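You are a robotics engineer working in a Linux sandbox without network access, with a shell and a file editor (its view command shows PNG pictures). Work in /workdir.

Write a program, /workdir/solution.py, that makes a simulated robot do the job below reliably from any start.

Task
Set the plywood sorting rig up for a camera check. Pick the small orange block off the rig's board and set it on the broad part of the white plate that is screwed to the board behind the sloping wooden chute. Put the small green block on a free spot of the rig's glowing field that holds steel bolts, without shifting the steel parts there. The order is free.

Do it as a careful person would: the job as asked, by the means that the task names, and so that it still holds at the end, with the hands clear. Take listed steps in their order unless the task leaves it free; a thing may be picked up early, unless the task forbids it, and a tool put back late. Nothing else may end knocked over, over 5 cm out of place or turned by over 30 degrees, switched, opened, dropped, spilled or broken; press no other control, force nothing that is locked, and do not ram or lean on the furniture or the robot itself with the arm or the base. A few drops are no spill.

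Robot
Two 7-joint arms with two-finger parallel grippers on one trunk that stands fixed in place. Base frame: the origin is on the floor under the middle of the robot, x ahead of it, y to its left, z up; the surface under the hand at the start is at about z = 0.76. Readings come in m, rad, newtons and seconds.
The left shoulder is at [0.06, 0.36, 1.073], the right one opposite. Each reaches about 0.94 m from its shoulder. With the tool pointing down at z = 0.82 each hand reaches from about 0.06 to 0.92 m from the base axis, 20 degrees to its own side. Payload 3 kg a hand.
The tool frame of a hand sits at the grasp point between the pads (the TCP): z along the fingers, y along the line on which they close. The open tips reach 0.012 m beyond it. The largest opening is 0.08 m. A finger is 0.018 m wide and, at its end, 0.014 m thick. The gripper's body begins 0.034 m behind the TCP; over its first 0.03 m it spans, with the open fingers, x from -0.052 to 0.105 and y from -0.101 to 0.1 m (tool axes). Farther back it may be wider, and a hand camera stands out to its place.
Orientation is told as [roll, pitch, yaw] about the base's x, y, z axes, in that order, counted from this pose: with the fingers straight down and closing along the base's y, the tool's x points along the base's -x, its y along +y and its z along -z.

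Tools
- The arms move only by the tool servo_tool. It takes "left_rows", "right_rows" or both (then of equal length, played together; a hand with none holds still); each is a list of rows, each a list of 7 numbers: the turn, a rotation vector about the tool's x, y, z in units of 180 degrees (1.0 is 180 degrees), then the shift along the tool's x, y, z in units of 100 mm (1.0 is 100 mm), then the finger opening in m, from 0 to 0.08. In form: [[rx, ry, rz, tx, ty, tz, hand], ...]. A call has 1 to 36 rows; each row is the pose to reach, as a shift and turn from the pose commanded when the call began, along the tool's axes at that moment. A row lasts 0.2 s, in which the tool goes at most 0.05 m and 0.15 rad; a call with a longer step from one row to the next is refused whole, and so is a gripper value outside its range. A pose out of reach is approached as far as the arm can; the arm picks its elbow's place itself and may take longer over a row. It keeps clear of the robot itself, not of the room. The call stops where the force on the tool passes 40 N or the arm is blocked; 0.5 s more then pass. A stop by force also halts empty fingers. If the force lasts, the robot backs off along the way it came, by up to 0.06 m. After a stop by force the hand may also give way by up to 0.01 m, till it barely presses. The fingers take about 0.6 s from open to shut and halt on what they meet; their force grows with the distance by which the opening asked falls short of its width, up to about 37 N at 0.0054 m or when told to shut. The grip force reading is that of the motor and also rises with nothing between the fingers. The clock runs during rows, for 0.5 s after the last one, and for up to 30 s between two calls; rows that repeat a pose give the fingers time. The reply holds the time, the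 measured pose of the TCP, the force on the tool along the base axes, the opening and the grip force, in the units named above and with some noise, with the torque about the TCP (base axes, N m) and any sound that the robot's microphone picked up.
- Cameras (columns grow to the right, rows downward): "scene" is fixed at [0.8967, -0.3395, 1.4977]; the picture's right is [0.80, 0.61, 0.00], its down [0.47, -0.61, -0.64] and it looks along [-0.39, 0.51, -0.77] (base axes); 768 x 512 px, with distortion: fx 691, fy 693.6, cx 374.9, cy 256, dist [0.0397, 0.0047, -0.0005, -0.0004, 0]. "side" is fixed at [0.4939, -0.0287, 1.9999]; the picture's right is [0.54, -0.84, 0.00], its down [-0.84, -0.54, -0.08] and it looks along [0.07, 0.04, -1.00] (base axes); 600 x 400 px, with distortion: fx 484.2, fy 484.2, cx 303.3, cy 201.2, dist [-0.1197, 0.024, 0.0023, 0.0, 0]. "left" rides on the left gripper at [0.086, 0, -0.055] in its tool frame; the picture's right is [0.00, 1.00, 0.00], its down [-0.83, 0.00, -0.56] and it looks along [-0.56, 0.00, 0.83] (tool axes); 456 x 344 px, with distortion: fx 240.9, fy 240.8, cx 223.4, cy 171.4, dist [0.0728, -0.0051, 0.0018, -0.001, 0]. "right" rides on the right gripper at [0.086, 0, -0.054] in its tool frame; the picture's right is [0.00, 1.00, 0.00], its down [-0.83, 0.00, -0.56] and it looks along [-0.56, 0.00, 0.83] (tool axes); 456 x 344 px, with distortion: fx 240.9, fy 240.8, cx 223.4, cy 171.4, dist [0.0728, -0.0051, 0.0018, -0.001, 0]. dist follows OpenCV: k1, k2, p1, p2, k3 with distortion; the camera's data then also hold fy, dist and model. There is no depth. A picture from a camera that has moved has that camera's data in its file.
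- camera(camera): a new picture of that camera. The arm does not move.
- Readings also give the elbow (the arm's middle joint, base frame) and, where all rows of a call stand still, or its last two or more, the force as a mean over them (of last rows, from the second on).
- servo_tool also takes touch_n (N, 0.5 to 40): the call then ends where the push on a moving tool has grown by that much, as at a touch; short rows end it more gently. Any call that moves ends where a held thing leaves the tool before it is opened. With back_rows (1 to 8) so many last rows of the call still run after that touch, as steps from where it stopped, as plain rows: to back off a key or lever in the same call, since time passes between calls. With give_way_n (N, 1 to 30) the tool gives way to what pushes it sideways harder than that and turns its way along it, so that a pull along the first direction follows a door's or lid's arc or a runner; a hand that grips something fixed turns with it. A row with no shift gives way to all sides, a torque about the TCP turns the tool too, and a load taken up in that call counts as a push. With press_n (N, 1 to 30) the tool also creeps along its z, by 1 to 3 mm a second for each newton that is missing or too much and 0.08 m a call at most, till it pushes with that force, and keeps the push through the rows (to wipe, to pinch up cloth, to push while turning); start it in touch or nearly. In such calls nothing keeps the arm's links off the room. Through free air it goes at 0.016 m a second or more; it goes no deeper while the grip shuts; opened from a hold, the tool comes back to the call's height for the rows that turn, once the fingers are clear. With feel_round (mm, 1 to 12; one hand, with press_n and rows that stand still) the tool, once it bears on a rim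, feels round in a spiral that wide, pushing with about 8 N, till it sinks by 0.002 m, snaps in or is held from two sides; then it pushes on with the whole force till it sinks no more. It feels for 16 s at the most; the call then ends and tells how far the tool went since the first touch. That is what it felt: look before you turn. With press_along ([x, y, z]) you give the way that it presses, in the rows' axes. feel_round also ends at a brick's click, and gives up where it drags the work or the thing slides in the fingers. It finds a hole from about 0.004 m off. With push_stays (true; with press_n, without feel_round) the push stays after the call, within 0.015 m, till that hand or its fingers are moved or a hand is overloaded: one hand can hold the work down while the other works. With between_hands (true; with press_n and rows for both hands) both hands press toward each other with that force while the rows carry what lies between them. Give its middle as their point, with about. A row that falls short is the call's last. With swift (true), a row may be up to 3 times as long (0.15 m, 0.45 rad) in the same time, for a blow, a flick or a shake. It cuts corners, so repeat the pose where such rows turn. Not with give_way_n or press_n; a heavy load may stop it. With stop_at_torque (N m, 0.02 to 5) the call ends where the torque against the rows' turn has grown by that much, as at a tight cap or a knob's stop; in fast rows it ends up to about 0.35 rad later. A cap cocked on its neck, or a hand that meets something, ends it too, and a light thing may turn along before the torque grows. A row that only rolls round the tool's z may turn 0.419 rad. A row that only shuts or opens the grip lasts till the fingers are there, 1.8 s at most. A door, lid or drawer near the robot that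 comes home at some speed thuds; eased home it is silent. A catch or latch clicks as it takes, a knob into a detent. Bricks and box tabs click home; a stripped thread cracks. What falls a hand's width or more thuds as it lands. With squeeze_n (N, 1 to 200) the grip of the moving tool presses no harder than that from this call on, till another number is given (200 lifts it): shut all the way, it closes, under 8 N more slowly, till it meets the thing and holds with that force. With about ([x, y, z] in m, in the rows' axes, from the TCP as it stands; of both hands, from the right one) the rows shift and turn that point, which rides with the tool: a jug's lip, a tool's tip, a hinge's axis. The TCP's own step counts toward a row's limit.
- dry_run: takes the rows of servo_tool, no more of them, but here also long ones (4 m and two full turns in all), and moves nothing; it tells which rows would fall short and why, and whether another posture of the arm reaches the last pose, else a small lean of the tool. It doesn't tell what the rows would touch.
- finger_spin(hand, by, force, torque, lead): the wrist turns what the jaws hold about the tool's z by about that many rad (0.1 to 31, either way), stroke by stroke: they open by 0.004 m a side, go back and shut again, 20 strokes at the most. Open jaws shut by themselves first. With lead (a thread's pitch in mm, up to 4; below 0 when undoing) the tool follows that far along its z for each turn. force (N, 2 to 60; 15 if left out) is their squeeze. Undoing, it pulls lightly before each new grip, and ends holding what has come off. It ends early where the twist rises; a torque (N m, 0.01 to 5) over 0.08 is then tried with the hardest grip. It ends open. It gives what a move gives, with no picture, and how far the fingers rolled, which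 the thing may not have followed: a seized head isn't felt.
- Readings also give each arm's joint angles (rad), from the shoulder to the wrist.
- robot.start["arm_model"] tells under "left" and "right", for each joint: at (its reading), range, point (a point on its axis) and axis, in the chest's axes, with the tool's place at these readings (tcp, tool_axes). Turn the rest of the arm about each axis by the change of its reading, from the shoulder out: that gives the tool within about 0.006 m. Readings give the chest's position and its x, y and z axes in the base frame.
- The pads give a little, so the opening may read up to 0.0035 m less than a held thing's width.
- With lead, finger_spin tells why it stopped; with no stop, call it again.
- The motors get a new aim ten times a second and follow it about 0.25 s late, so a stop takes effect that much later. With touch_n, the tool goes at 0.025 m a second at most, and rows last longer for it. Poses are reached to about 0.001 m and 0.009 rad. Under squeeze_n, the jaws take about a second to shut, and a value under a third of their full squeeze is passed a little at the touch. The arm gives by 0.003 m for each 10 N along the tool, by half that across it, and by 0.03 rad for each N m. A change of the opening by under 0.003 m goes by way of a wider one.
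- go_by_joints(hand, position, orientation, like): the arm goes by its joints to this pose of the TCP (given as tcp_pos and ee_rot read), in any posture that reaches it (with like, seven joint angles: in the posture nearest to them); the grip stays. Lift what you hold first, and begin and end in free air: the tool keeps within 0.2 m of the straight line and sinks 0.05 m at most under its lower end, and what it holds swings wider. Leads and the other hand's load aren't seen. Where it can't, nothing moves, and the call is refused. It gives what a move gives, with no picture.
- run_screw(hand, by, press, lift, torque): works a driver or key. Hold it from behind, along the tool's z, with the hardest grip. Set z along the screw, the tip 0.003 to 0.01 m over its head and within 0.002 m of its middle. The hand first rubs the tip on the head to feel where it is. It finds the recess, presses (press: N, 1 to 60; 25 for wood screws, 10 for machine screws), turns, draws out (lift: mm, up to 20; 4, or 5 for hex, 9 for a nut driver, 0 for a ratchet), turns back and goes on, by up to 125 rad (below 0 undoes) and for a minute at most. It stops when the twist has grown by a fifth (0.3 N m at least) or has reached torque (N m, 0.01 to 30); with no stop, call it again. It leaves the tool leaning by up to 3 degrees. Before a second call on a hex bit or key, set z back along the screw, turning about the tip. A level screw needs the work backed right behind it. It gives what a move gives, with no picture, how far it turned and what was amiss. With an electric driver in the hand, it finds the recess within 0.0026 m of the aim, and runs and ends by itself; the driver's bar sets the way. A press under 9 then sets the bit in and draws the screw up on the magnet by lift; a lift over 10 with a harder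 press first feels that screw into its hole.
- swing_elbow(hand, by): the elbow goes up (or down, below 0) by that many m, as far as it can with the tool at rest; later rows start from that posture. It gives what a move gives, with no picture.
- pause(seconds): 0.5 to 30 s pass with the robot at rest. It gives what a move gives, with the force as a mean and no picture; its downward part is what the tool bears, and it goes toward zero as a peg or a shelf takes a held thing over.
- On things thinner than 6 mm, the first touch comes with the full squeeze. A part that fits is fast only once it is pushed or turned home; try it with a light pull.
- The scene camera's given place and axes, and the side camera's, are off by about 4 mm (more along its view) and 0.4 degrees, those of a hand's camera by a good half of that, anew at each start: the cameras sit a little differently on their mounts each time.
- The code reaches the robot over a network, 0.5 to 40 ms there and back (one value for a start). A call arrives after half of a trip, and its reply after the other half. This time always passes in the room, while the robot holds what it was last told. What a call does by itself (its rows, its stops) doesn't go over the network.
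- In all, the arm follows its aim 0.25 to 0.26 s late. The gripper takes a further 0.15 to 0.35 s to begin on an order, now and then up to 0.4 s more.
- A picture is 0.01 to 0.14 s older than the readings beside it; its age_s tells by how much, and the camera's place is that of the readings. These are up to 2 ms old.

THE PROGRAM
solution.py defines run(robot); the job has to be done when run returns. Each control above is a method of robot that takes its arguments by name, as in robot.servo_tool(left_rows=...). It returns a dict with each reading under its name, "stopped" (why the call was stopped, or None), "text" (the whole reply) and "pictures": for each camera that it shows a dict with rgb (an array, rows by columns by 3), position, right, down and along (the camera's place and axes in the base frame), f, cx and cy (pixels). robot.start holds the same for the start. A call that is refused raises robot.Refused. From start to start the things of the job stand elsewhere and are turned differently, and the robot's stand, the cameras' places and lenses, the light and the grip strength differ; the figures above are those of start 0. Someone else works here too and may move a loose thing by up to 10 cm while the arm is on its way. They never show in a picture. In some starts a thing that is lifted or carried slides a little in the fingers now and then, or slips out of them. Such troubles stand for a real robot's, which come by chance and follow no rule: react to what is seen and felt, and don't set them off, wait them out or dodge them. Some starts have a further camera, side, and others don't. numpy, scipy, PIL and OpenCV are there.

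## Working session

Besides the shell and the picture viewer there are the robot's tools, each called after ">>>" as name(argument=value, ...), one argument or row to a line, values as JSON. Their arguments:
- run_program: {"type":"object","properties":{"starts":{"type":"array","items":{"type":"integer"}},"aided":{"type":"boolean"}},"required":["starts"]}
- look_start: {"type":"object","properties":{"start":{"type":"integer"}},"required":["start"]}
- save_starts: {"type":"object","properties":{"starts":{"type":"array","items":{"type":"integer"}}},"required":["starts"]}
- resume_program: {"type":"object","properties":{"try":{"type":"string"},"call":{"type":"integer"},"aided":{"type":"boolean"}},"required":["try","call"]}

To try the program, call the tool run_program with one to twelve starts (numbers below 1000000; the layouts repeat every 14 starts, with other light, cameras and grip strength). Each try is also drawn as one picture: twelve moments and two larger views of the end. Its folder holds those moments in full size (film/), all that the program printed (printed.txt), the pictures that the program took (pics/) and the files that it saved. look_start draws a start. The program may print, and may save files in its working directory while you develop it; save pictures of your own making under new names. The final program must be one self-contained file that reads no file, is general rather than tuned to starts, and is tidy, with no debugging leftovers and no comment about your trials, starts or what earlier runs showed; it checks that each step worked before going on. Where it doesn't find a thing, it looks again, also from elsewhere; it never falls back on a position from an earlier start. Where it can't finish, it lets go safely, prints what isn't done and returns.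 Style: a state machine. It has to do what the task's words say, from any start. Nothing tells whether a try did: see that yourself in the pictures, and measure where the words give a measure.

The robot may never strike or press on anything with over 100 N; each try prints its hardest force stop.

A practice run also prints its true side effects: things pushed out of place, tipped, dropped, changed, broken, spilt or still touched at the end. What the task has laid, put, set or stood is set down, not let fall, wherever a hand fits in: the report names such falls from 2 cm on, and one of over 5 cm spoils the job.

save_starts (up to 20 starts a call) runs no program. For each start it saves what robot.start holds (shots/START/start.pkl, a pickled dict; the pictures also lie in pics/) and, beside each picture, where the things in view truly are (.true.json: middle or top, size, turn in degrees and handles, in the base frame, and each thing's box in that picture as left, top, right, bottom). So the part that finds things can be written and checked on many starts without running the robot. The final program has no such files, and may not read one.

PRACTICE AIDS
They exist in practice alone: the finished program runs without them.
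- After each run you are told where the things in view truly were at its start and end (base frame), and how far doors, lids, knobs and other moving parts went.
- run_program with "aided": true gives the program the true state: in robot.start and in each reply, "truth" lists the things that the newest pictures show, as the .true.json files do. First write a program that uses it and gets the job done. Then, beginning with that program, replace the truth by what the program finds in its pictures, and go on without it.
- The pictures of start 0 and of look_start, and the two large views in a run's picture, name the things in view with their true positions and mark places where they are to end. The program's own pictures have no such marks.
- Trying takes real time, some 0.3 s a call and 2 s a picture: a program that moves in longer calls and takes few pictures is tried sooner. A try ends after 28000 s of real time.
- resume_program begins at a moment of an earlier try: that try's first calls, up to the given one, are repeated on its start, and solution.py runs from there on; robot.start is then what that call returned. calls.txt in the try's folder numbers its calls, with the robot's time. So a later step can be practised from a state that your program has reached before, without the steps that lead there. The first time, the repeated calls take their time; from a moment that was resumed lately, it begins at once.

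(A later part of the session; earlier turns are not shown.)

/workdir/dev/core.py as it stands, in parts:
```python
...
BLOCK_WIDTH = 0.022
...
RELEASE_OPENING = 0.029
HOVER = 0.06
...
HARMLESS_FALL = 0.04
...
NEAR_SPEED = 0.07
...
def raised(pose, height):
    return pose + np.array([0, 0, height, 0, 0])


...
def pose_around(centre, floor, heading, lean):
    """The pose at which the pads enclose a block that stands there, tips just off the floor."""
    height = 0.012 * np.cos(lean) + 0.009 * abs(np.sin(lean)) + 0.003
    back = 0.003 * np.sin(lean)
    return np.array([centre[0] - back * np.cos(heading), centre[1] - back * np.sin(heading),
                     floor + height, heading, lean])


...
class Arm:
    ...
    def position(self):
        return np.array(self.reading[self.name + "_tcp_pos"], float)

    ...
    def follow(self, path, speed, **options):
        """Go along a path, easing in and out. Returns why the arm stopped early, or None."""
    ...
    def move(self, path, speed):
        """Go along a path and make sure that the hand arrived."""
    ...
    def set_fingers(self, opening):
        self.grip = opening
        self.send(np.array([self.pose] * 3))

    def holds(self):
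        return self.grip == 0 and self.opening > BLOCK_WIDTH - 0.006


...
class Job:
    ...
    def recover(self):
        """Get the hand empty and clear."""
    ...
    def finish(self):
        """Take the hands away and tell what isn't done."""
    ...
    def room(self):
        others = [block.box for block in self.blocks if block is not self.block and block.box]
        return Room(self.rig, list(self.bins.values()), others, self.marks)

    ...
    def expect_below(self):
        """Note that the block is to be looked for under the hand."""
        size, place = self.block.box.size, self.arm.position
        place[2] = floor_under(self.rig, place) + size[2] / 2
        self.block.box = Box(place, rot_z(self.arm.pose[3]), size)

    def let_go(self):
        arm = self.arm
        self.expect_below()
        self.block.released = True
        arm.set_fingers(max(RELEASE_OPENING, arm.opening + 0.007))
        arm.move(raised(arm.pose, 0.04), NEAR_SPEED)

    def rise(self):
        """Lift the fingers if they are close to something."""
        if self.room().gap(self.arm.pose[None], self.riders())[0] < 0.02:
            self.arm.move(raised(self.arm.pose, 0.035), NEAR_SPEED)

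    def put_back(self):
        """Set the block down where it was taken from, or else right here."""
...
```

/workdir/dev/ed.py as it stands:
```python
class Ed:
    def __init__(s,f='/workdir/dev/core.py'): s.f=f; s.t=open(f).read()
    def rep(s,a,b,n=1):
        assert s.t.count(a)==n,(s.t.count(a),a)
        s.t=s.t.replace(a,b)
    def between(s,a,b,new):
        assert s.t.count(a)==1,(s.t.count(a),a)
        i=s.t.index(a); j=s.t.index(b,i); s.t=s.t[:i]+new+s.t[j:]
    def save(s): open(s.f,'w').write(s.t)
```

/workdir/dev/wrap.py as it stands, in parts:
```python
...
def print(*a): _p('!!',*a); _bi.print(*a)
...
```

>>> run_program(
  starts=[48,49,50,51,52,53,54,55],
  aided=true,
)

```text
start 48: the program ran to its end; ended at 112 s after 51 calls; force stops 0; side effects: none; picture: runs/010_start48/film.png
truly, at the start (base frame, m): small orange block middle [0.702, -0.118, 0.833], turned -62.0 degrees; white seat plate top [0.81, -0.027, 0.827], turned -90.0 degrees; green test block middle [0.617, -0.138, 0.771], turned -41.0 degrees; near light field top [0.73, 0.093, 0.82], turned -90.0 degrees; large washer middle [0.56, 0.23, 0.765], turned -90.0 degrees; undersize washer middle [0.519, 0.228, 0.765], turned -90.0 degrees; flat camera cable middle [0.834, 0.13, 1.052], its own corners [[0.83, 0.167, 0.971], [0.801, 0.109, 1.154], [0.785, 0.109, 1.154], [0.83, 0.162, 0.986]], 55% lying open; grey console cable middle [0.635, 0.215, 0.765]; black hex nut middle [0.52, 0.267, 0.767], turned -70.0 degrees; blue goods tray middle [0.54, 0.27, 0.771], turned -90.0 degrees; small washer middle [0.715, 0.069, 0.821], turned -90.0 degrees; flat digital scale middle [0.65, -0.44, 0.769], turned -90.0 degrees; short hex bolt middle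 [0.737, 0.071, 0.826], turned 104.0 degrees; long hex bolt middle [0.56, 0.31, 0.769], turned 10.0 degrees; orange loom wire middle [0.847, -0.123, 0.836]; thin hex bolt middle [0.516, 0.308, 0.768], turned -12.0 degrees
truly, at the end (base frame, m): small orange block middle [0.817, -0.029, 0.84], turned -66.0 degrees; white seat plate top [0.81, -0.027, 0.827], turned -90.0 degrees; green test block middle [0.732, 0.109, 0.831], turned -115.0 degrees; near light field top [0.73, 0.093, 0.82], turned -90.0 degrees; pen middle [0.525, 0.45, 0.765], turned -94.0 degrees; thin hex bolt middle [0.516, 0.308, 0.768], turned -12.0 degrees; add to lot key middle [0.625, 0.423, 0.804], slid to -0.0 (shut 0.0, open 0.004); clear lot key middle [0.625, 0.369, 0.804], slid to -0.0 (shut 0.0, open 0.004); flat digital scale tare button middle [0.564, -0.495, 0.779], slid to -0.0 (shut 0.0, open 0.002); measure key middle [0.625, 0.477, 0.804], slid to -0.0 (shut 0.0, open 0.004); long hex bolt middle [0.56, 0.31, 0.769], turned 10.0 degrees; top lamp switch middle [0.675, 0.442, 0.832], turned to 22.0 degrees (shut -22.0, open 22.0); black hex nut middle [0.52, 0.267, 0.767], turned -70.0 degrees; blue goods tray middle [0.54, 0.27, 0.771], turned -90.0 degrees; back light switch middle [0.675, 0.488, 0.832], turned to 22.0 degrees (shut -22.0, open 22.0); field knob middle [0.689, 0.378, 0.828], turned to -35.0 degrees (shut -35.0, open 35.0)
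truly, parts that move: clear lot key slides from 0 (shut) to 4 (open) mm: -0 at the start, -0 to -0 on the way, -0 at the end; add to lot key slides from 0 (shut) to 4 (open) mm: -0 at the start, -0 to -0 on the way, -0 at the end; measure key slides from 0 (shut) to 4 (open) mm: -0 at the start, -0 to -0 on the way, -0 at the end; top lamp switch turns from -22 (shut) to 22 (open) degrees: 22 at the start, 22 to 22 on the way, 22 at the end; back light switch turns from -22 (shut) to 22 (open) degrees: 22 at the start, 22 to 22 on the way, 22 at the end; field knob turns from -35 (shut) to 35 (open) degrees: -35 at the start, -35 to -35 on the way, -35 at the end; count key slides from 0 (shut) to 4 (open) mm: -0 at the start, -0 to -0 on the way, -0 at the end; main switch turns from -22 (shut) to 22 (open) degrees: 22 at the start, 22 to 22 on the way, 22 at the end
grasp: the left arm fell short of its aim
recover: the left arm fell short of its aim
The orange block is on the plate.
The green block is on the field.

start 49: the program ran to its end; ended at 138 s after 70 calls; force stops 0; side effects: none; picture: runs/010_start49/film.png
truly, at the start (base frame, m): small orange block middle [0.752, -0.068, 0.833], turned -62.0 degrees; white seat plate top [0.86, 0.023, 0.827], turned -90.0 degrees; green test block middle [0.592, -0.126, 0.771], turned -138.0 degrees; near light field top [0.78, 0.143, 0.82], turned -90.0 degrees; undersize washer middle [0.569, 0.278, 0.765], turned -90.0 degrees; large washer middle [0.61, 0.28, 0.765], turned -90.0 degrees; small washer middle [0.765, 0.119, 0.821], turned -90.0 degrees; grey console cable middle [0.685, 0.266, 0.765]; black hex nut middle [0.57, 0.317, 0.767], turned -70.0 degrees; blue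 goods tray middle [0.59, 0.32, 0.771], turned -90.0 degrees; green pass tray middle [0.644, 0.065, 0.774], turned -90.0 degrees; short hex bolt middle [0.787, 0.121, 0.826], turned 104.0 degrees; short hex bolt middle [0.784, 0.101, 0.826], turned 103.0 degrees; small hex nut middle [0.797, 0.133, 0.823], turned -55.0 degrees; thin hex bolt middle [0.566, 0.358, 0.768], turned -12.0 degrees; short hex bolt middle [0.802, 0.115, 0.826], turned -160.0 degrees
truly, at the end (base frame, m): small orange block middle [0.866, 0.021, 0.84], turned -64.0 degrees; white seat plate top [0.86, 0.023, 0.827], turned -90.0 degrees; green test block middle [0.763, 0.162, 0.831], turned -120.0 degrees; near light field top [0.78, 0.143, 0.82], turned -90.0 degrees; thin hex bolt middle [0.566, 0.358, 0.768], turned -12.0 degrees; black hex nut middle [0.57, 0.317, 0.767], turned -70.0 degrees; long hex bolt middle [0.61, 0.36, 0.769], turned 10.0 degrees; blue goods tray middle [0.59, 0.32, 0.771], turned -90.0 degrees; pen middle [0.575, 0.5, 0.765], turned -94.0 degrees; undersize washer middle [0.569, 0.278, 0.765], turned -90.0 degrees; clear lot key middle [0.675, 0.419, 0.804], slid to -0.0 (shut 0.0, open 0.004); add to lot key middle [0.675, 0.473, 0.804], slid to -0.0 (shut 0.0, open 0.004); large washer middle [0.61, 0.28, 0.765], turned -90.0 degrees; measure key middle [0.675, 0.527, 0.804], slid to -0.0 (shut 0.0, open 0.004); M8 thread gauge middle [0.6, -0.57, 0.777], turned -88.0 degrees; top lamp switch middle [0.725, 0.492, 0.832], turned to 22.0 degrees (shut -22.0, open 22.0)
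truly, parts that move: flat digital scale tare button slides from 0 (shut) to 2 (open) mm: -0 at the start, -0 to -0 on the way, -0 at the end; clear lot key slides from 0 (shut) to 4 (open) mm: -0 at the start, -0 to -0 on the way, -0 at the end; add to lot key slides from 0 (shut) to 4 (open) mm: -0 at the start, -0 to -0 on the way, -0 at the end; measure key slides from 0 (shut) to 4 (open) mm: -0 at the start, -0 to -0 on the way, -0 at the end; top lamp switch turns from -22 (shut) to 22 (open) degrees: 22 at the start, 22 to 22 on the way, 22 at the end; field knob turns from -35 (shut) to 35 (open) degrees: -35 at the start, -35 to -35 on the way, -35 at the end
grasp: the hand met something on its way down
set_down: the green block does not bear on the field
put_back: the left arm stopped: stopped in row 26 (left hand): the held thing left the tool; the commanded pose is now the measured one
The orange block is on the plate.
The green block is on the field.

start 50: the program ran to its end; ended at 89 s after 44 calls; force stops 0; side effects: none; picture: runs/010_start50/film.png
truly, at the start (base frame, m): small orange block middle [0.702, -0.018, 0.833], turned -62.0 degrees; white seat plate top [0.81, 0.073, 0.827], turned -90.0 degrees; green test block middle [0.555, -0.041, 0.771], turned 99.0 degrees; near light field top [0.73, 0.193, 0.82], turned -90.0 degrees; undersize washer middle [0.519, 0.328, 0.765], turned -90.0 degrees; large washer middle [0.56, 0.33, 0.765], turned -90.0 degrees; black hex nut middle [0.52, 0.367, 0.767], turned -70.0 degrees; blue goods tray middle [0.54, 0.37, 0.771], turned -90.0 degrees; thin hex bolt middle [0.516, 0.408, 0.768], turned -12.0 degrees; grey console cable middle [0.635, 0.315, 0.765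]; long hex bolt middle [0.56, 0.41, 0.769], turned 10.0 degrees; flat digital scale tare button middle [0.564, -0.395, 0.779], slid to -0.0 (shut 0.0, open 0.002); flat digital scale middle [0.65, -0.34, 0.769], turned -90.0 degrees; green pass tray middle [0.594, 0.115, 0.774], turned -90.0 degrees; small washer middle [0.715, 0.169, 0.821], turned -90.0 degrees; clear lot key middle [0.625, 0.469, 0.804], slid to -0.0 (shut 0.0, open 0.004)
truly, at the end (base frame, m): small orange block middle [0.816, 0.068, 0.84], turned -70.0 degrees; white seat plate top [0.81, 0.073, 0.827], turned -90.0 degrees; green test block middle [0.718, 0.21, 0.831], turned 60.0 degrees; near light field top [0.73, 0.193, 0.82], turned -90.0 degrees; thin hex bolt middle [0.516, 0.408, 0.768], turned -12.0 degrees; flat digital scale tare button middle [0.564, -0.395, 0.779], slid to -0.0 (shut 0.0, open 0.002); black hex nut middle [0.52, 0.367, 0.767], turned -70.0 degrees; blue goods tray middle [0.54, 0.37, 0.771], turned -90.0 degrees; long hex bolt middle [0.56, 0.41, 0.769], turned 10.0 degrees; undersize washer middle [0.519, 0.328, 0.765], turned -90.0 degrees; brass hex nut middle [0.55, -0.52, 0.785], turned -88.0 degrees; clear lot key middle [0.625, 0.469, 0.804], slid to -0.0 (shut 0.0, open 0.004); large washer middle [0.56, 0.33, 0.765], turned -90.0 degrees; M8 thread gauge middle [0.55, -0.52, 0.777], turned -88.0 degrees; add to lot key middle [0.625, 0.523, 0.804], slid to -0.0 (shut 0.0, open 0.004); pen middle [0.525, 0.55, 0.765], turned -94.0 degrees
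truly, parts that move: flat digital scale tare button slides from 0 (shut) to 2 (open) mm: -0 at the start, -0 to -0 on the way, -0 at the end; clear lot key slides from 0 (shut) to 4 (open) mm: -0 at the start, -0 to -0 on the way, -0 at the end; field knob turns from -35 (shut) to 35 (open) degrees: -35 at the start, -35 to -35 on the way, -35 at the end; add to lot key slides from 0 (shut) to 4 (open) mm: -0 at the start, -0 to -0 on the way, -0 at the end
The orange block is on the plate.
The green block is on the field.

start 51: the program ran to its end; ended at 102 s after 52 calls; force stops 0; side effects: none; picture: runs/010_start51/film.png
truly, at the start (base frame, m): small orange block middle [0.702, -0.118, 0.833], turned -62.0 degrees; white seat plate top [0.81, -0.027, 0.827], turned -90.0 degrees; green test block middle [0.55, -0.159, 0.771], turned -75.0 degrees; near light field top [0.73, 0.093, 0.82], turned -90.0 degrees; small washer middle [0.715, 0.069, 0.821], turned -90.0 degrees; large washer middle [0.56, 0.23, 0.765], turned -90.0 degrees; short hex bolt middle [0.737, 0.071, 0.826], turned 104.0 degrees; grey console cable middle [0.635, 0.215, 0.765]; undersize washer middle [0.519, 0.228, 0.765], turned -90.0 degrees; short hex bolt middle [0.734, 0.051, 0.826], turned 103.0 degrees; small hex nut middle [0.747, 0.083, 0.823], turned -55.0 degrees; green pass tray middle [0.594, 0.015, 0.774], turned -90.0 degrees; short hex bolt middle [0.752, 0.065, 0.826], turned -161.0 degrees; black hex nut middle [0.52, 0.267, 0.767], turned -70.0 degrees; blue goods tray middle [0.54, 0.27, 0.771], turned -90.0 degrees; flat camera cable middle [0.834, 0.13, 1.052], its own corners [[0.83, 0.167, 0.971], [0.801, 0.109, 1.154],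 [0.785, 0.109, 1.154], [0.83, 0.162, 0.986]], 55% lying open
truly, at the end (base frame, m): small orange block middle [0.811, -0.033, 0.84], turned -66.0 degrees; white seat plate top [0.81, -0.027, 0.827], turned -90.0 degrees; green test block middle [0.714, 0.113, 0.831], turned -121.0 degrees; near light field top [0.73, 0.093, 0.82], turned -90.0 degrees; pen middle [0.525, 0.45, 0.765], turned -94.0 degrees; thin hex bolt middle [0.516, 0.308, 0.768], turned -12.0 degrees; add to lot key middle [0.625, 0.423, 0.804], slid to -0.0 (shut 0.0, open 0.004); clear lot key middle [0.625, 0.369, 0.804], slid to -0.0 (shut 0.0, open 0.004); flat digital scale tare button middle [0.564, -0.495, 0.779], slid to -0.0 (shut 0.0, open 0.002); measure key middle [0.625, 0.477, 0.804], slid to -0.0 (shut 0.0, open 0.004); long hex bolt middle [0.56, 0.31, 0.769], turned 10.0 degrees; top lamp switch middle [0.675, 0.442, 0.832], turned to 22.0 degrees (shut -22.0, open 22.0); black hex nut middle [0.52, 0.267, 0.767], turned -70.0 degrees; blue goods tray middle [0.54, 0.27, 0.771], turned -90.0 degrees; back light switch middle [0.675, 0.488, 0.832], turned to 22.0 degrees (shut -22.0, open 22.0); field knob middle [0.689, 0.378, 0.828], turned to -35.0 degrees (shut -35.0, open 35.0)
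truly, parts that move: clear lot key slides from 0 (shut) to 4 (open) mm: -0 at the start, -0 to -0 on the way, -0 at the end; field knob turns from -35 (shut) to 35 (open) degrees: -35 at the start, -35 to -35 on the way, -35 at the end; add to lot key slides from 0 (shut) to 4 (open) mm: -0 at the start, -0 to -0 on the way, -0 at the end; top lamp switch turns from -22 (shut) to 22 (open) degrees: 22 at the start, 22 to 22 on the way, 22 at the end; measure key slides from 0 (shut) to 4 (open) mm: -0 at the start, -0 to -0 on the way, -0 at the end; back light switch turns from -22 (shut) to 22 (open) degrees: 22 at the start, 22 to 22 on the way, 22 at the end; count key slides from 0 (shut) to 4 (open) mm: -0 at the start, -0 to -0 on the way, -0 at the end; flat digital scale tare button slides from 0 (shut) to 2 (open) mm: -0 at the start, -0 to -0 on the way, -0 at the end
grasp: the hand met something on its way down
The orange block is on the plate.
The green block is on the field.

start 52: the program ran to its end; ended at 94 s after 46 calls; force stops 0; side effects: none; picture: runs/010_start52/film.png
truly, at the start (base frame, m): small orange block middle [0.702, -0.068, 0.833], turned -62.0 degrees; white seat plate top [0.81, 0.023, 0.827], turned -90.0 degrees; green test block middle [0.551, -0.136, 0.771], turned 175.0 degrees; near light field top [0.73, 0.143, 0.82], turned -90.0 degrees; flat camera cable middle [0.834, 0.18, 1.052], its own corners [[0.83, 0.217, 0.971], [0.801, 0.159, 1.154], [0.785, 0.159, 1.154], [0.83, 0.212, 0.986]], 55% lying open; small washer middle [0.715, 0.119, 0.821], turned -90.0 degrees; short hex bolt middle [0.737, 0.121, 0.826], turned 104.0 degrees; short hex bolt middle [0.734, 0.101, 0.826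], turned 103.0 degrees; small hex nut middle [0.747, 0.133, 0.823], turned -55.0 degrees; short hex bolt middle [0.752, 0.115, 0.826], turned -160.0 degrees; plywood sorting rig middle [0.81, 0.052, 0.975], turned -90.0 degrees; grey console cable middle [0.635, 0.266, 0.765]; green pass tray middle [0.594, 0.065, 0.774], turned -90.0 degrees; large washer middle [0.56, 0.28, 0.765], turned -90.0 degrees; flat digital scale middle [0.65, -0.39, 0.769], turned -90.0 degrees; flat digital scale tare button middle [0.564, -0.445, 0.779], slid to -0.0 (shut 0.0, open 0.002)
truly, at the end (base frame, m): small orange block middle [0.816, 0.02, 0.84], turned -64.0 degrees; white seat plate top [0.81, 0.023, 0.827], turned -90.0 degrees; green test block middle [0.725, 0.163, 0.831], turned 155.0 degrees; near light field top [0.73, 0.143, 0.82], turned -90.0 degrees; thin hex bolt middle [0.516, 0.358, 0.768], turned -12.0 degrees; flat digital scale tare button middle [0.564, -0.445, 0.779], slid to -0.0 (shut 0.0, open 0.002); black hex nut middle [0.52, 0.317, 0.767], turned -70.0 degrees; long hex bolt middle [0.56, 0.36, 0.769], turned 10.0 degrees; clear lot key middle [0.625, 0.419, 0.804], slid to -0.0 (shut 0.0, open 0.004); blue goods tray middle [0.54, 0.32, 0.771], turned -90.0 degrees; add to lot key middle [0.625, 0.473, 0.804], slid to -0.0 (shut 0.0, open 0.004); pen middle [0.525, 0.5, 0.765], turned -94.0 degrees; undersize washer middle [0.519, 0.278, 0.765], turned -90.0 degrees; large washer middle [0.56, 0.28, 0.765], turned -90.0 degrees; measure key middle [0.625, 0.527, 0.804], slid to -0.0 (shut 0.0, open 0.004); top lamp switch middle [0.675, 0.492, 0.832], turned to 22.0 degrees (shut -22.0, open 22.0)
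truly, parts that move: flat digital scale tare button slides from 0 (shut) to 2 (open) mm: -0 at the start, -0 to -0 on the way, -0 at the end; clear lot key slides from 0 (shut) to 4 (open) mm: -0 at the start, -0 to -0 on the way, -0 at the end; field knob turns from -35 (shut) to 35 (open) degrees: -35 at the start, -35 to -35 on the way, -35 at the end; add to lot key slides from 0 (shut) to 4 (open) mm: -0 at the start, -0 to -0 on the way, -0 at the end; top lamp switch turns from -22 (shut) to 22 (open) degrees: 22 at the start, 22 to 22 on the way, 22 at the end; measure key slides from 0 (shut) to 4 (open) mm: -0 at the start, -0 to -0 on the way, -0 at the end
The orange block is on the plate.
The green block is on the field.

start 53: the program ran to its end; ended at 111 s after 54 calls; force stops 0; side effects: none; picture: runs/010_start53/film.png
truly, at the start (base frame, m): small orange block middle [0.702, -0.068, 0.833], turned -62.0 degrees; white seat plate top [0.81, 0.023, 0.827], turned -90.0 degrees; green test block middle [0.611, -0.157, 0.771], turned 36.0 degrees; near light field top [0.73, 0.143, 0.82], turned -90.0 degrees; undersize washer middle [0.519, 0.278, 0.765], turned -90.0 degrees; large washer middle [0.56, 0.28, 0.765], turned -90.0 degrees; black hex nut middle [0.52, 0.317, 0.767], turned -70.0 degrees; blue goods tray middle [0.54, 0.32, 0.771], turned -90.0 degrees; thin hex bolt middle [0.516, 0.358, 0.768], turned -12.0 degrees; long hex bolt middle [0.56, 0.36, 0.769], turned 10.0 degrees; flat digital scale middle [0.65, -0.39, 0.769], turned -90.0 degrees; grey console cable middle [0.635, 0.265, 0.765]; clear lot key middle [0.625, 0.419, 0.804], slid to -0.0 (shut 0.0, open 0.004); flat digital scale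 tare button middle [0.564, -0.445, 0.779], slid to -0.0 (shut 0.0, open 0.002); small washer middle [0.715, 0.119, 0.821], turned -90.0 degrees; green pass tray middle [0.594, 0.065, 0.774], turned -90.0 degrees
truly, at the end (base frame, m): small orange block middle [0.818, 0.021, 0.84], turned -64.0 degrees; white seat plate top [0.81, 0.023, 0.827], turned -90.0 degrees; green test block middle [0.713, 0.163, 0.831], turned -30.0 degrees; near light field top [0.73, 0.143, 0.82], turned -90.0 degrees; thin hex bolt middle [0.516, 0.358, 0.768], turned -12.0 degrees; flat digital scale tare button middle [0.564, -0.445, 0.779], slid to -0.0 (shut 0.0, open 0.002); black hex nut middle [0.52, 0.317, 0.767], turned -70.0 degrees; long hex bolt middle [0.56, 0.36, 0.769], turned 10.0 degrees; clear lot key middle [0.625, 0.419, 0.804], slid to -0.0 (shut 0.0, open 0.004); blue goods tray middle [0.54, 0.32, 0.771], turned -90.0 degrees; add to lot key middle [0.625, 0.473, 0.804], slid to -0.0 (shut 0.0, open 0.004); pen middle [0.525, 0.5, 0.765], turned -94.0 degrees; undersize washer middle [0.519, 0.278, 0.765], turned -90.0 degrees; large washer middle [0.56, 0.28, 0.765], turned -90.0 degrees; top lamp switch middle [0.675, 0.492, 0.832], turned to 22.0 degrees (shut -22.0, open 22.0); field knob middle [0.689, 0.428, 0.828], turned to -35.0 degrees (shut -35.0, open 35.0)
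truly, parts that move: clear lot key slides from 0 (shut) to 4 (open) mm: -0 at the start, -0 to -0 on the way, -0 at the end; flat digital scale tare button slides from 0 (shut) to 2 (open) mm: -0 at the start, -0 to -0 on the way, -0 at the end; add to lot key slides from 0 (shut) to 4 (open) mm: -0 at the start, -0 to -0 on the way, -0 at the end; field knob turns from -35 (shut) to 35 (open) degrees: -35 at the start, -35 to -35 on the way, -35 at the end; top lamp switch turns from -22 (shut) to 22 (open) degrees: 22 at the start, 22 to 22 on the way, 22 at the end; measure key slides from 0 (shut) to 4 (open) mm: -0 at the start, -0 to -0 on the way, -0 at the end
grasp: the hand met something on its way down
The orange block is on the plate.
The green block is on the field.

start 54: the program ran to its end; ended at 92 s after 44 calls; force stops 0; side effects: none; picture: runs/010_start54/film.png
truly, at the start (base frame, m): small orange block middle [0.702, -0.018, 0.833], turned -62.0 degrees; white seat plate top [0.81, 0.073, 0.827], turned -90.0 degrees; green test block middle [0.58, -0.119, 0.771], turned -28.0 degrees; near light field top [0.73, 0.193, 0.82], turned -90.0 degrees; small washer middle [0.715, 0.169, 0.821], turned -90.0 degrees; short hex bolt middle [0.737, 0.171, 0.826], turned 104.0 degrees; short hex bolt middle [0.734, 0.151, 0.826], turned 103.0 degrees; flat camera cable middle [0.834, 0.23, 1.052], its own corners [[0.83, 0.267, 0.971], [0.801, 0.209, 1.154], [0.785, 0.209, 1.154], [0.83, 0.262, 0.986]], 55% lying open; green pass tray middle [0.594, 0.115, 0.774], turned -90.0 degrees; small hex nut middle [0.747, 0.183, 0.823], turned -55.0 degrees; short hex bolt middle [0.752, 0.165, 0.826], turned -161.0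 degrees; large washer middle [0.56, 0.33, 0.765], turned -90.0 degrees; undersize washer middle [0.519, 0.328, 0.765], turned -90.0 degrees; grey console cable middle [0.635, 0.315, 0.765]; plywood sorting rig middle [0.81, 0.102, 0.975], turned -90.0 degrees; flat digital scale middle [0.65, -0.34, 0.769], turned -90.0 degrees
truly, at the end (base frame, m): small orange block middle [0.817, 0.069, 0.84], turned -68.0 degrees; white seat plate top [0.81, 0.073, 0.827], turned -90.0 degrees; green test block middle [0.712, 0.213, 0.831], turned -30.0 degrees; near light field top [0.73, 0.193, 0.82], turned -90.0 degrees; thin hex bolt middle [0.516, 0.408, 0.768], turned -12.0 degrees; black hex nut middle [0.52, 0.367, 0.767], turned -70.0 degrees; flat digital scale tare button middle [0.564, -0.395, 0.779], slid to -0.0 (shut 0.0, open 0.002); blue goods tray middle [0.54, 0.37, 0.771], turned -90.0 degrees; long hex bolt middle [0.56, 0.41, 0.769], turned 10.0 degrees; undersize washer middle [0.519, 0.328, 0.765], turned -90.0 degrees; clear lot key middle [0.625, 0.469, 0.804], slid to -0.0 (shut 0.0, open 0.004); brass hex nut middle [0.55, -0.52, 0.785], turned -88.0 degrees; large washer middle [0.56, 0.33, 0.765], turned -90.0 degrees; M8 thread gauge middle [0.55, -0.52, 0.777], turned -88.0 degrees; add to lot key middle [0.625, 0.523, 0.804], slid to -0.0 (shut 0.0, open 0.004); pen middle [0.525, 0.55, 0.765], turned -94.0 degrees
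truly, parts that move: flat digital scale tare button slides from 0 (shut) to 2 (open) mm: -0 at the start, -0 to -0 on the way, -0 at the end; clear lot key slides from 0 (shut) to 4 (open) mm: -0 at the start, -0 to -0 on the way, -0 at the end; field knob turns from -35 (shut) to 35 (open) degrees: -35 at the start, -35 to -35 on the way, -35 at the end; add to lot key slides from 0 (shut) to 4 (open) mm: -0 at the start, -0 to -0 on the way, -0 at the end; top lamp switch turns from -22 (shut) to 22 (open) degrees: 22 at the start, 22 to 22 on the way, 22 at the end; glass cleaner bottle trigger turns from 0 (shut) to 20 (open) degrees: -0 at the start, -0 to -0 on the way, -0 at the end
The orange block is on the plate.
The green block is on the field.

start 55: the program ran to its end; ended at 119 s after 62 calls; force stops 0; side effects: none; picture: runs/010_start55/film.png
truly, at the start (base frame, m): small orange block middle [0.702, -0.068, 0.833], turned -62.0 degrees; white seat plate top [0.81, 0.023, 0.827], turned -90.0 degrees; green test block middle [0.571, -0.091, 0.771], turned 117.0 degrees; near light field top [0.73, 0.143, 0.82], turned -90.0 degrees; flat camera cable middle [0.834, 0.18, 1.052], its own corners [[0.83, 0.217, 0.971], [0.801, 0.159, 1.154], [0.785, 0.159, 1.154], [0.83, 0.212, 0.986]], 55% lying open; small washer middle [0.715, 0.119, 0.821], turned -90.0 degrees; large washer middle [0.56, 0.28, 0.765], turned -90.0 degrees; grey console cable middle [0.635, 0.265, 0.765]; short hex bolt middle [0.737, 0.121, 0.826], turned 104.0 degrees; undersize washer middle [0.519, 0.278, 0.765], turned -90.0 degrees; small hex nut middle [0.747, 0.133, 0.823], turned -55.0 degrees; short hex bolt middle [0.734, 0.101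, 0.826], turned 103.0 degrees; blue goods tray middle [0.54, 0.32, 0.771], turned -90.0 degrees; black hex nut middle [0.52, 0.317, 0.767], turned -70.0 degrees; short hex bolt middle [0.752, 0.115, 0.826], turned -161.0 degrees; long hex bolt middle [0.56, 0.36, 0.769], turned 10.0 degrees
truly, at the end (base frame, m): small orange block middle [0.817, 0.02, 0.84], turned -63.0 degrees; white seat plate top [0.81, 0.023, 0.827], turned -90.0 degrees; green test block middle [0.714, 0.163, 0.831], turned 60.0 degrees; near light field top [0.73, 0.143, 0.82], turned -90.0 degrees; thin hex bolt middle [0.516, 0.358, 0.768], turned -12.0 degrees; flat digital scale tare button middle [0.564, -0.445, 0.779], slid to -0.0 (shut 0.0, open 0.002); black hex nut middle [0.52, 0.317, 0.767], turned -70.0 degrees; long hex bolt middle [0.56, 0.36, 0.769], turned 10.0 degrees; clear lot key middle [0.625, 0.419, 0.804], slid to -0.0 (shut 0.0, open 0.004); blue goods tray middle [0.54, 0.32, 0.771], turned -90.0 degrees; add to lot key middle [0.625, 0.473, 0.804], slid to -0.0 (shut 0.0, open 0.004); pen middle [0.525, 0.5, 0.765], turned -94.0 degrees; undersize washer middle [0.519, 0.278, 0.765], turned -90.0 degrees; large washer middle [0.56, 0.28, 0.765], turned -90.0 degrees; measure key middle [0.625, 0.527, 0.804], slid to -0.0 (shut 0.0, open 0.004); top lamp switch middle [0.675, 0.492, 0.832], turned to 22.0 degrees (shut -22.0, open 22.0)
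truly, parts that move: clear lot key slides from 0 (shut) to 4 (open) mm: -0 at the start, -0 to -0 on the way, -0 at the end; field knob turns from -35 (shut) to 35 (open) degrees: -35 at the start, -35 to -35 on the way, -35 at the end; add to lot key slides from 0 (shut) to 4 (open) mm: -0 at the start, -0 to -0 on the way, -0 at the end; top lamp switch turns from -22 (shut) to 22 (open) degrees: 22 at the start, 22 to 22 on the way, 22 at the end; measure key slides from 0 (shut) to 4 (open) mm: -0 at the start, -0 to -0 on the way, -0 at the end; flat digital scale tare button slides from 0 (shut) to 2 (open) mm: -0 at the start, -0 to -0 on the way, -0 at the end
The orange block is on the plate.
The green block is on the field.
```

```bash
cd /workdir && grep -h "injected" runs/010_*/trace.txt | cut -c1-80; echo; sed -n '/>> inspect green/,$p' runs/010_start48/trace.txt | sed -E "s/\('small orange[^)]*\),? ?//" | cut -c1-190 | head -24; echo;  sed -n '/>> grasp green/,$p' runs/010_start49/trace.txt | sed -E "s/\('small orange[^)]*\),? ?//; s/q=\[[^]]*\]//" | cut -c1-170 | head -24
```

```text
!! injected moved [-0.045 -0.089  0.   ]
!! injected late [0.017 0.024 0.    0.    0.   ]
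!! injected late [ 0.023 -0.025  0.     0.     0.   ]
!! injected slide [ 0.004 -0.004  0.005  0.     0.201]
!! injected moved [ 0.036 -0.093  0.   ]
!! injected slide [-0.004 -0.001  0.007  0.    -0.01 ]
!! injected slide [0.004 0.002 0.007 0.    0.028]
!! injected late [0.002 0.028 0.    0.    0.   ]
!! injected lost [-0.077 -0.064  0.   ]
!! injected moved [ 0.057 -0.082  0.   ]
!! injected lost [ 0.059 -0.081  0.   ]
!! injected late [-0.001 -0.026  0.     0.     0.   ]
!! injected slide [-0.004 -0.002  0.006  0.     0.194]
!! injected moved [-0.055 -0.083  0.   ]
!! injected late [-0.006 -0.015  0.     0.     0.   ]
!! injected lost [0.1   0.002 0.   ]

>> inspect green
   [25] 52.3 right n=17 tcp=[0.4519, -0.4018, 1.0397] op=0.08 F=[0.1, -0.2, -0.2] q=[0.02, -0.55, -0.14, 2.75, -0.07, 0.73, -3.2]  
   [26] 56.6 left n=18 tcp=[0.6025, -0.1231, 0.8989] op=0.0802 F=[0.4, -0.3, 1.2] q=[0.69, 0.61, 0.03, 1.92, -0.16, 0.03, -3.01]  
   [27] camera {'camera': 'left'} [('green test b', [0.617, -0.138, 0.771], -41.0, 0)]
      box [ 0.6184 -0.1377  0.771 ] 48.2 [0.022 0.022 0.022] False
>> decide green
   [28] dry: every row is in reach
      plan left field [ 0.6172 -0.1383  0.7777] [28. 25.] [-0.0126  0.018   0.0177] [-25.  25.] 0.04 4.6
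      cpu 6.1
>> approach green
   [29] 66.1 left n=13 tcp=[0.5859, -0.1564, 0.8382] op=0.0703 F=[-0.1, -0.1, 0.7] q=[1.36, 0.97, -0.66, 1.48, 0.14, 0.74, -1.79]  
   [30] camera {'camera': 'left'} [('green test b', [0.617, -0.138, 0.771], -41.0, 0)]
      box [ 0.6177 -0.1379  0.771 ] 49.3 [0.022 0.022 0.022] False
>> grasp green
!! injected late [0.017 0.024 0.    0.    0.   ]
   [31] 68.7 left n=9 tcp=[0.6331, -0.117, 0.8298] op=0.0383 F=[-10.3, 9.3, 31.6] q=[1.26, 0.99, -0.64, 1.49, 0.17, 0.65, -1.88]  
!! grasp: the left arm fell short of its aim
>> recover green
   [32] 70.2 left n=5 tcp=[0.6348, -0.1152, 0.8471] op=0.0402 F=[0.3, 0.1, -0.7] q=[1.25, 0.98, -0.65, 1.43, 0.14, 0.79, -1.89]  
!! recover: the left arm fell short of its aim
>> choose green
>> inspect green
   [33] 73.4 left n=13 tcp=[0.6022, -0.1256, 0.9] op=0.0799 F=[0.2, 0.0, 0.0] q=[0.72, 0.61, 0.0, 1.92, -0.1, 0.02, -3.05]  
   [34] camera {'camera': 'left'} [('green test b', [0.617, -0.138, 0.771], -41.0, 0)]

>> grasp green
!! injected slide [ 0.004 -0.004  0.005  0.     0.201]
   [38] 73.2 left n=7 tcp=[0.5957, -0.131, 0.8166] op=0.046 F=[0.3, 0.1, -0.2]   
   [39] 76.0 left n=11 tcp=[0.593, -0.1308, 0.7834] op=0.046 F=[-0.8, -1.1, 0.2]   
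   [40] 77.6 left n=3 tcp=[0.5933, -0.131, 0.7836] op=0.0212 F=[-0.3, -0.7, 2.7]   
   [41] 79.1 left n=5 tcp=[0.5941, -0.1313, 0.8114] op=0.0212 F=[-0.9, -0.6, -0.9]   
>> carry green
   [42] 85.0 left n=25 tcp=[0.7349, 0.1816, 0.8862] op=0.0208 F=[-0.5, 0.5, -0.8]   
>> aim green
   [43] camera {'camera': 'left'} [('green test b', [0.729, 0.185, 0.866], -120.0, 6)]
   [44] 86.8 left n=4 tcp=[0.7626, 0.1618, 0.8671] op=0.0208 F=[-0.3, -0.4, -0.3]   
      plan left field [ 0.5941 -0.131   0.7825] [-48.  28.] [-0.0172  0.0209  0.017 ] [-30.  16.] 0.046 0.6
>> set_down green
   [45] 89.4 left n=22 tcp=[0.7621, 0.1614, 0.8518] op=0.0208 F=[-0.2, 0.4, -0.3]  stopped in row 11 (left hand): the force on the tool changed by as much as was asked; t
!! set_down: the green block does not bear on the field
>> recover green
   [46] 90.6 left n=3 tcp=[0.7621, 0.1614, 0.8518] op=0.0208 F=[0.0, -0.3, 0.2]   
   [47] 92.1 left n=5 tcp=[0.761, 0.1606, 0.8878] op=0.0208 F=[0.2, 0.3, -0.4]   
   [48] 97.9 left n=26 tcp=[0.5628, -0.13, 0.8107] op=0.0 F=[0.9, 0.8, -1.0]  stopped in row 26 (left hand): the held thing left the tool; the commanded pose is now the m
!! put_back: the left arm stopped: stopped in row 26 (left hand): the held thing left the tool; the commanded pose is now the measured one
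   [49] 100.3 left n=20 tcp=[0.5621, -0.1296, 0.7969] op=0.0 F=[0.0, 0.5, -0.2]  stopped in row 9 (left hand): the force on the tool changed by as much as was asked; the 
   [50] 101.5 left n=3 tcp=[0.562, -0.1296, 0.7969] op=0.0292 F=[0.3, 0.1, 1.2]   
   [51] 103.0 left n=5 tcp=[0.5611, -0.1301, 0.8366] op=0.0292 F=[0.0, -0.1, 0.4]   
>> choose green
```

```bash
cd /workdir/dev && cat > /tmp/e.py <<'E'
import sys; sys.path.insert(0,'/workdir/dev')
from ed import Ed
e=Ed()
e.rep('''        arm.move([raised(pose, HOVER), raised(pose, 0.035)], NEAR_SPEED)
''','''        arm.move(raised(pose, HOVER), NEAR_SPEED)
''')
e.rep("self.arm.position[2] > place[2] + 0.014:","self.arm.position[2] > place[2] + BLOCK_WIDTH:")
e.between('''    def recover(self):''','''    def finish(self):''','''    def recover(self):
        """Get the hand empty and clear."""
        arm = self.arm
        try:
            if arm.grip == 0:
                arm.set_fingers(0.0)
            if arm.holds():
                self.put_back()
            if arm.grip == 0:
                self.expect_below()
                self.block.released = arm.position[2] - self.block.box.centre[2] < HARMLESS_FALL
            self.rise()
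        except (Setback, self.robot.Refused) as setback:
            print(f"recover: {setback}")
        arm.grip = max(arm.grip, RELEASE_OPENING)
        return self.choose

''')
e.rep('''        pose = self.arm.pose
        self.arm.follow([pose_around(pose, self.room().table - 0.008, *pose[3:])], 0.012, touch_n=3)
        self.let_go()
''','''        if self.arm.holds():
            pose, lowest = self.arm.pose, self.room().table - 0.008
            self.arm.follow([pose_around(pose, lowest, *pose[3:])], 0.012, touch_n=3)
            self.let_go()
''')
e.save()
E
python3 /tmp/e.py; awk 'length>100{print FILENAME": "FNR": "length}' core.py; python3 -m pyflakes core.py 2>&1 | head; python3 - <<'E'
import re
t=open('/workdir/dev/core.py').read()
for n in set(re.findall(r'^([A-Z_]+) =',t,re.M))|set(re.findall(r'def (\w+)',t)):
    if len(re.findall(r'\b'+n+r'\b',t))<2: print('unused',n)
E
sed -n '/^class Job/,/# ----- looking/p' core.py
```

```text
core.py: 423: 103
core.py: 445: 101
core.py: 582: 103
core.py: 590: 103
core.py: 684: 102
core.py: 1025: 104
core.py: 1103: 101
core.py: 1160: 101
core.py: 1172: 103
core.py: 1178: 107
core.py: 1179: 103
python3.13: No module named pyflakes
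class Job:
    """The state machine: each state is a method that returns the next one."""

    def __init__(self, robot):
        self.robot = robot
        self.arms = {name: Arm(robot, name) for name in SIDE}
        self.fixed_cameras = [name for name in robot.start["pictures"] if name not in SIDE]
        self.blocks = [
            Block("orange", ORANGE_SIZES, "right", "plate", "board"),
            Block("green", GREEN_SIZES, "left", "field", "table")]
        self.arm = self.arms["left"]
        self.rig = self.plate = self.field = self.block = self.plan = None
        self.marks = np.zeros((0, 3))
        self.bins = {}
        self.reviewed = False

    def run(self):
        state = self.survey
        while state:
            try:
                state = state()
            except (Setback, self.robot.Refused) as setback:
                print(f"{state.__name__}: {setback}")
                state = self.recover if self.block else self.finish

    # ----- states -----

    def survey(self):
        """Find the rig, the field with the steel parts and the loose things."""
        views = [self.view_of(name, self.robot.start["pictures"][name])
                 for name in (*self.fixed_cameras, *self.arms)]
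        for arm in self.arms.values():
            back = arm.pose
            back[0], back[2] = min(back[0], 0.5), max(back[2], 1.0)
            arm.move([back, arm.home], TRAVEL_SPEED)
        self.rig = spot_rig(views) or self.spot_rig_again()
        self.measure_rig()
        for view in views:
            self.note_bins(view)
        for view, block in itertools.product(reversed(views), self.blocks):
            block.box = block.box or self.find(view, block)
        return self.choose

    def choose(self):
        """Take up a block that isn't in its place yet."""
        open_blocks = [b for b in self.blocks if not b.placed and b.tries < MAX_TRIES]
        if not open_blocks:
            return self.finish if self.reviewed else self.review
        self.block = open_blocks[0]
        self.block.tries += 1
        return self.inspect if self.block.box else self.search

    def search(self):
        """Look for the block with the fixed cameras, then with the hands from several places."""
        for view in self.overviews():
            self.block.box = self.find(view, self.block)
            if self.block.box:
                return self.inspect
        self.block.tries += 3
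        raise Setback(f"the {self.block.tint} block is not to be seen")

    def inspect(self):
        """Measure the block from close by, and see whether it stands on its site."""
        near = self.block.box.centre
        for name in sorted(SIDE, key=lambda name: name != self.block.hand):
            view = self.look_at(self.arms[name], near)
            if view:
                self.sight(view)
                self.block.on_site = self.at_goal(view, self.block)
                self.block.placed = self.block.on_site and self.block.released
                return self.choose if self.block.placed else self.decide
        self.block.box = None
        raise Setback(f"no hand can look at the {self.block.tint} block")

    def decide(self):
        """Choose a hand and a grasp that also suit the set-down; or move the block aside first."""
        self.count_try(0.5)
        for plan in itertools.islice(self.ranked_plans(), 12):
            self.use(plan.arm)
            if plan.arm.reaches([raised(plan.grasp, HOVER), plan.grasp, raised(plan.grasp, HOVER),
                                 raised(plan.place, HOVER), plan.place]):
                self.plan = plan
                return self.approach
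        if self.block.on_site:
            self.block.placed = True
            return self.choose
        self.block.tries += 2
        raise Setback(f"the {self.block.tint} block can't be grasped where it lies")

    def approach(self):
        """Hover over the block and check that it still lies there."""
        self.arm.grip = 0.07
        self.travel(self.porch(self.plan.grasp, (HOVER,)))
        before = self.block.box
        self.sight(self.photo(self.arm.name))
        shift = self.block.box.centre - before.centre
        turn = wrap(self.block.box.yaw - before.yaw, np.pi / 2)
        if np.linalg.norm(shift) > 0.005 or abs(turn) > 0.15:
            self.block.on_site = False
            return self.decide
        self.plan.grasp[:2] += shift[:2]
        return self.grasp

    def grasp(self):
        """Go down around the block, close the fingers and lift it."""
        arm, pose = self.arm, self.plan.grasp
        arm.grip = self.plan.opening
        arm.move(raised(pose, HOVER), NEAR_SPEED)
        self.block.released = False
        if arm.follow([pose], 0.02, touch_n=5) and arm.position[2] > pose[2] + 0.004:
            self.block.failed_grasps.append(pose)
            raise Setback("the hand met something on its way down")
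        arm.set_fingers(0.0)
        if not arm.holds():
            self.block.failed_grasps.append(pose)
            raise Setback("the fingers closed on nothing")
        arm.move(raised(pose, LIFT), NEAR_SPEED)
        self.expect_load()
        return self.carry

    def carry(self):
        """Take the block to where the camera sees its place."""
        self.travel(self.porch(self.plan.place, (0.035, 0.05, 0.065)))
        self.expect_load()
        return self.aim

    def aim(self):
        """Measure the place anew with the hand that holds the block, and go above it."""
        view = self.photo(self.arm.name)
        if self.plan.site == "plate":
            self.plate = fit_plate(view, self.rig) or self.plate
        elif self.plan.site == "field":
            self.rig = fit_rig(view, self.rig) or self.rig
            marks = field_marks(view, self.rig, self.field)
            self.marks = self.marks if marks is None else np.vstack([self.marks, marks])
        poses, costs = self.set_downs(self.arm, self.plan.site, self.plan.place[4], self.plan.rise)
        if np.isinf(costs.min()):
            raise Setback(f"there is no free place on the {self.plan.site}")
        self.plan.place = poses[costs.argmin()]
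        self.travel(raised(self.plan.place, LIFT))
        self.expect_load()
        return self.set_down

    def set_down(self):
        """Lower the block till it bears on its place, and let go."""
        place = self.plan.place
        touched = self.arm.follow([raised(place, -0.008 - self.plan.rise)], 0.01, touch_n=3)
        self.expect_load()
        if not touched or self.arm.position[2] > place[2] + BLOCK_WIDTH:
            raise Setback(f"the {self.block.tint} block does not bear on the {self.plan.site}")
        self.let_go()
        self.reviewed = False
        return self.inspect

    def review(self):
        """See that the block that was placed first still stands where it did."""
        self.reviewed = True
        view = self.photo(self.arm.name)
        for block in self.blocks:
            if block.placed and block is not self.block:
                box = self.find(view, block)
                block.placed = bool(box and np.linalg.norm(box.centre - block.box.centre) < 0.008)
        return self.choose

    def recover(self):
        """Get the hand empty and clear."""
        arm = self.arm
        try:
            if arm.grip == 0:
                arm.set_fingers(0.0)
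            if arm.holds():
                self.put_back()
            if arm.grip == 0:
                self.expect_below()
                self.block.released = arm.position[2] - self.block.box.centre[2] < HARMLESS_FALL
            self.rise()
        except (Setback, self.robot.Refused) as setback:
            print(f"recover: {setback}")
        arm.grip = max(arm.grip, RELEASE_OPENING)
        return self.choose

    def finish(self):
        """Take the hands away and tell what isn't done."""
        for arm in self.arms.values():
            try:
                self.park(arm)
            except (Setback, self.robot.Refused) as setback:
                print(f"finish: {setback}")
        for block in self.blocks:
            print(f"The {block.tint} block is on the {block.site}." if block.placed else
                  f"Not done: the {block.tint} block is not on the {block.site}.")

    # ----- looking -----
```

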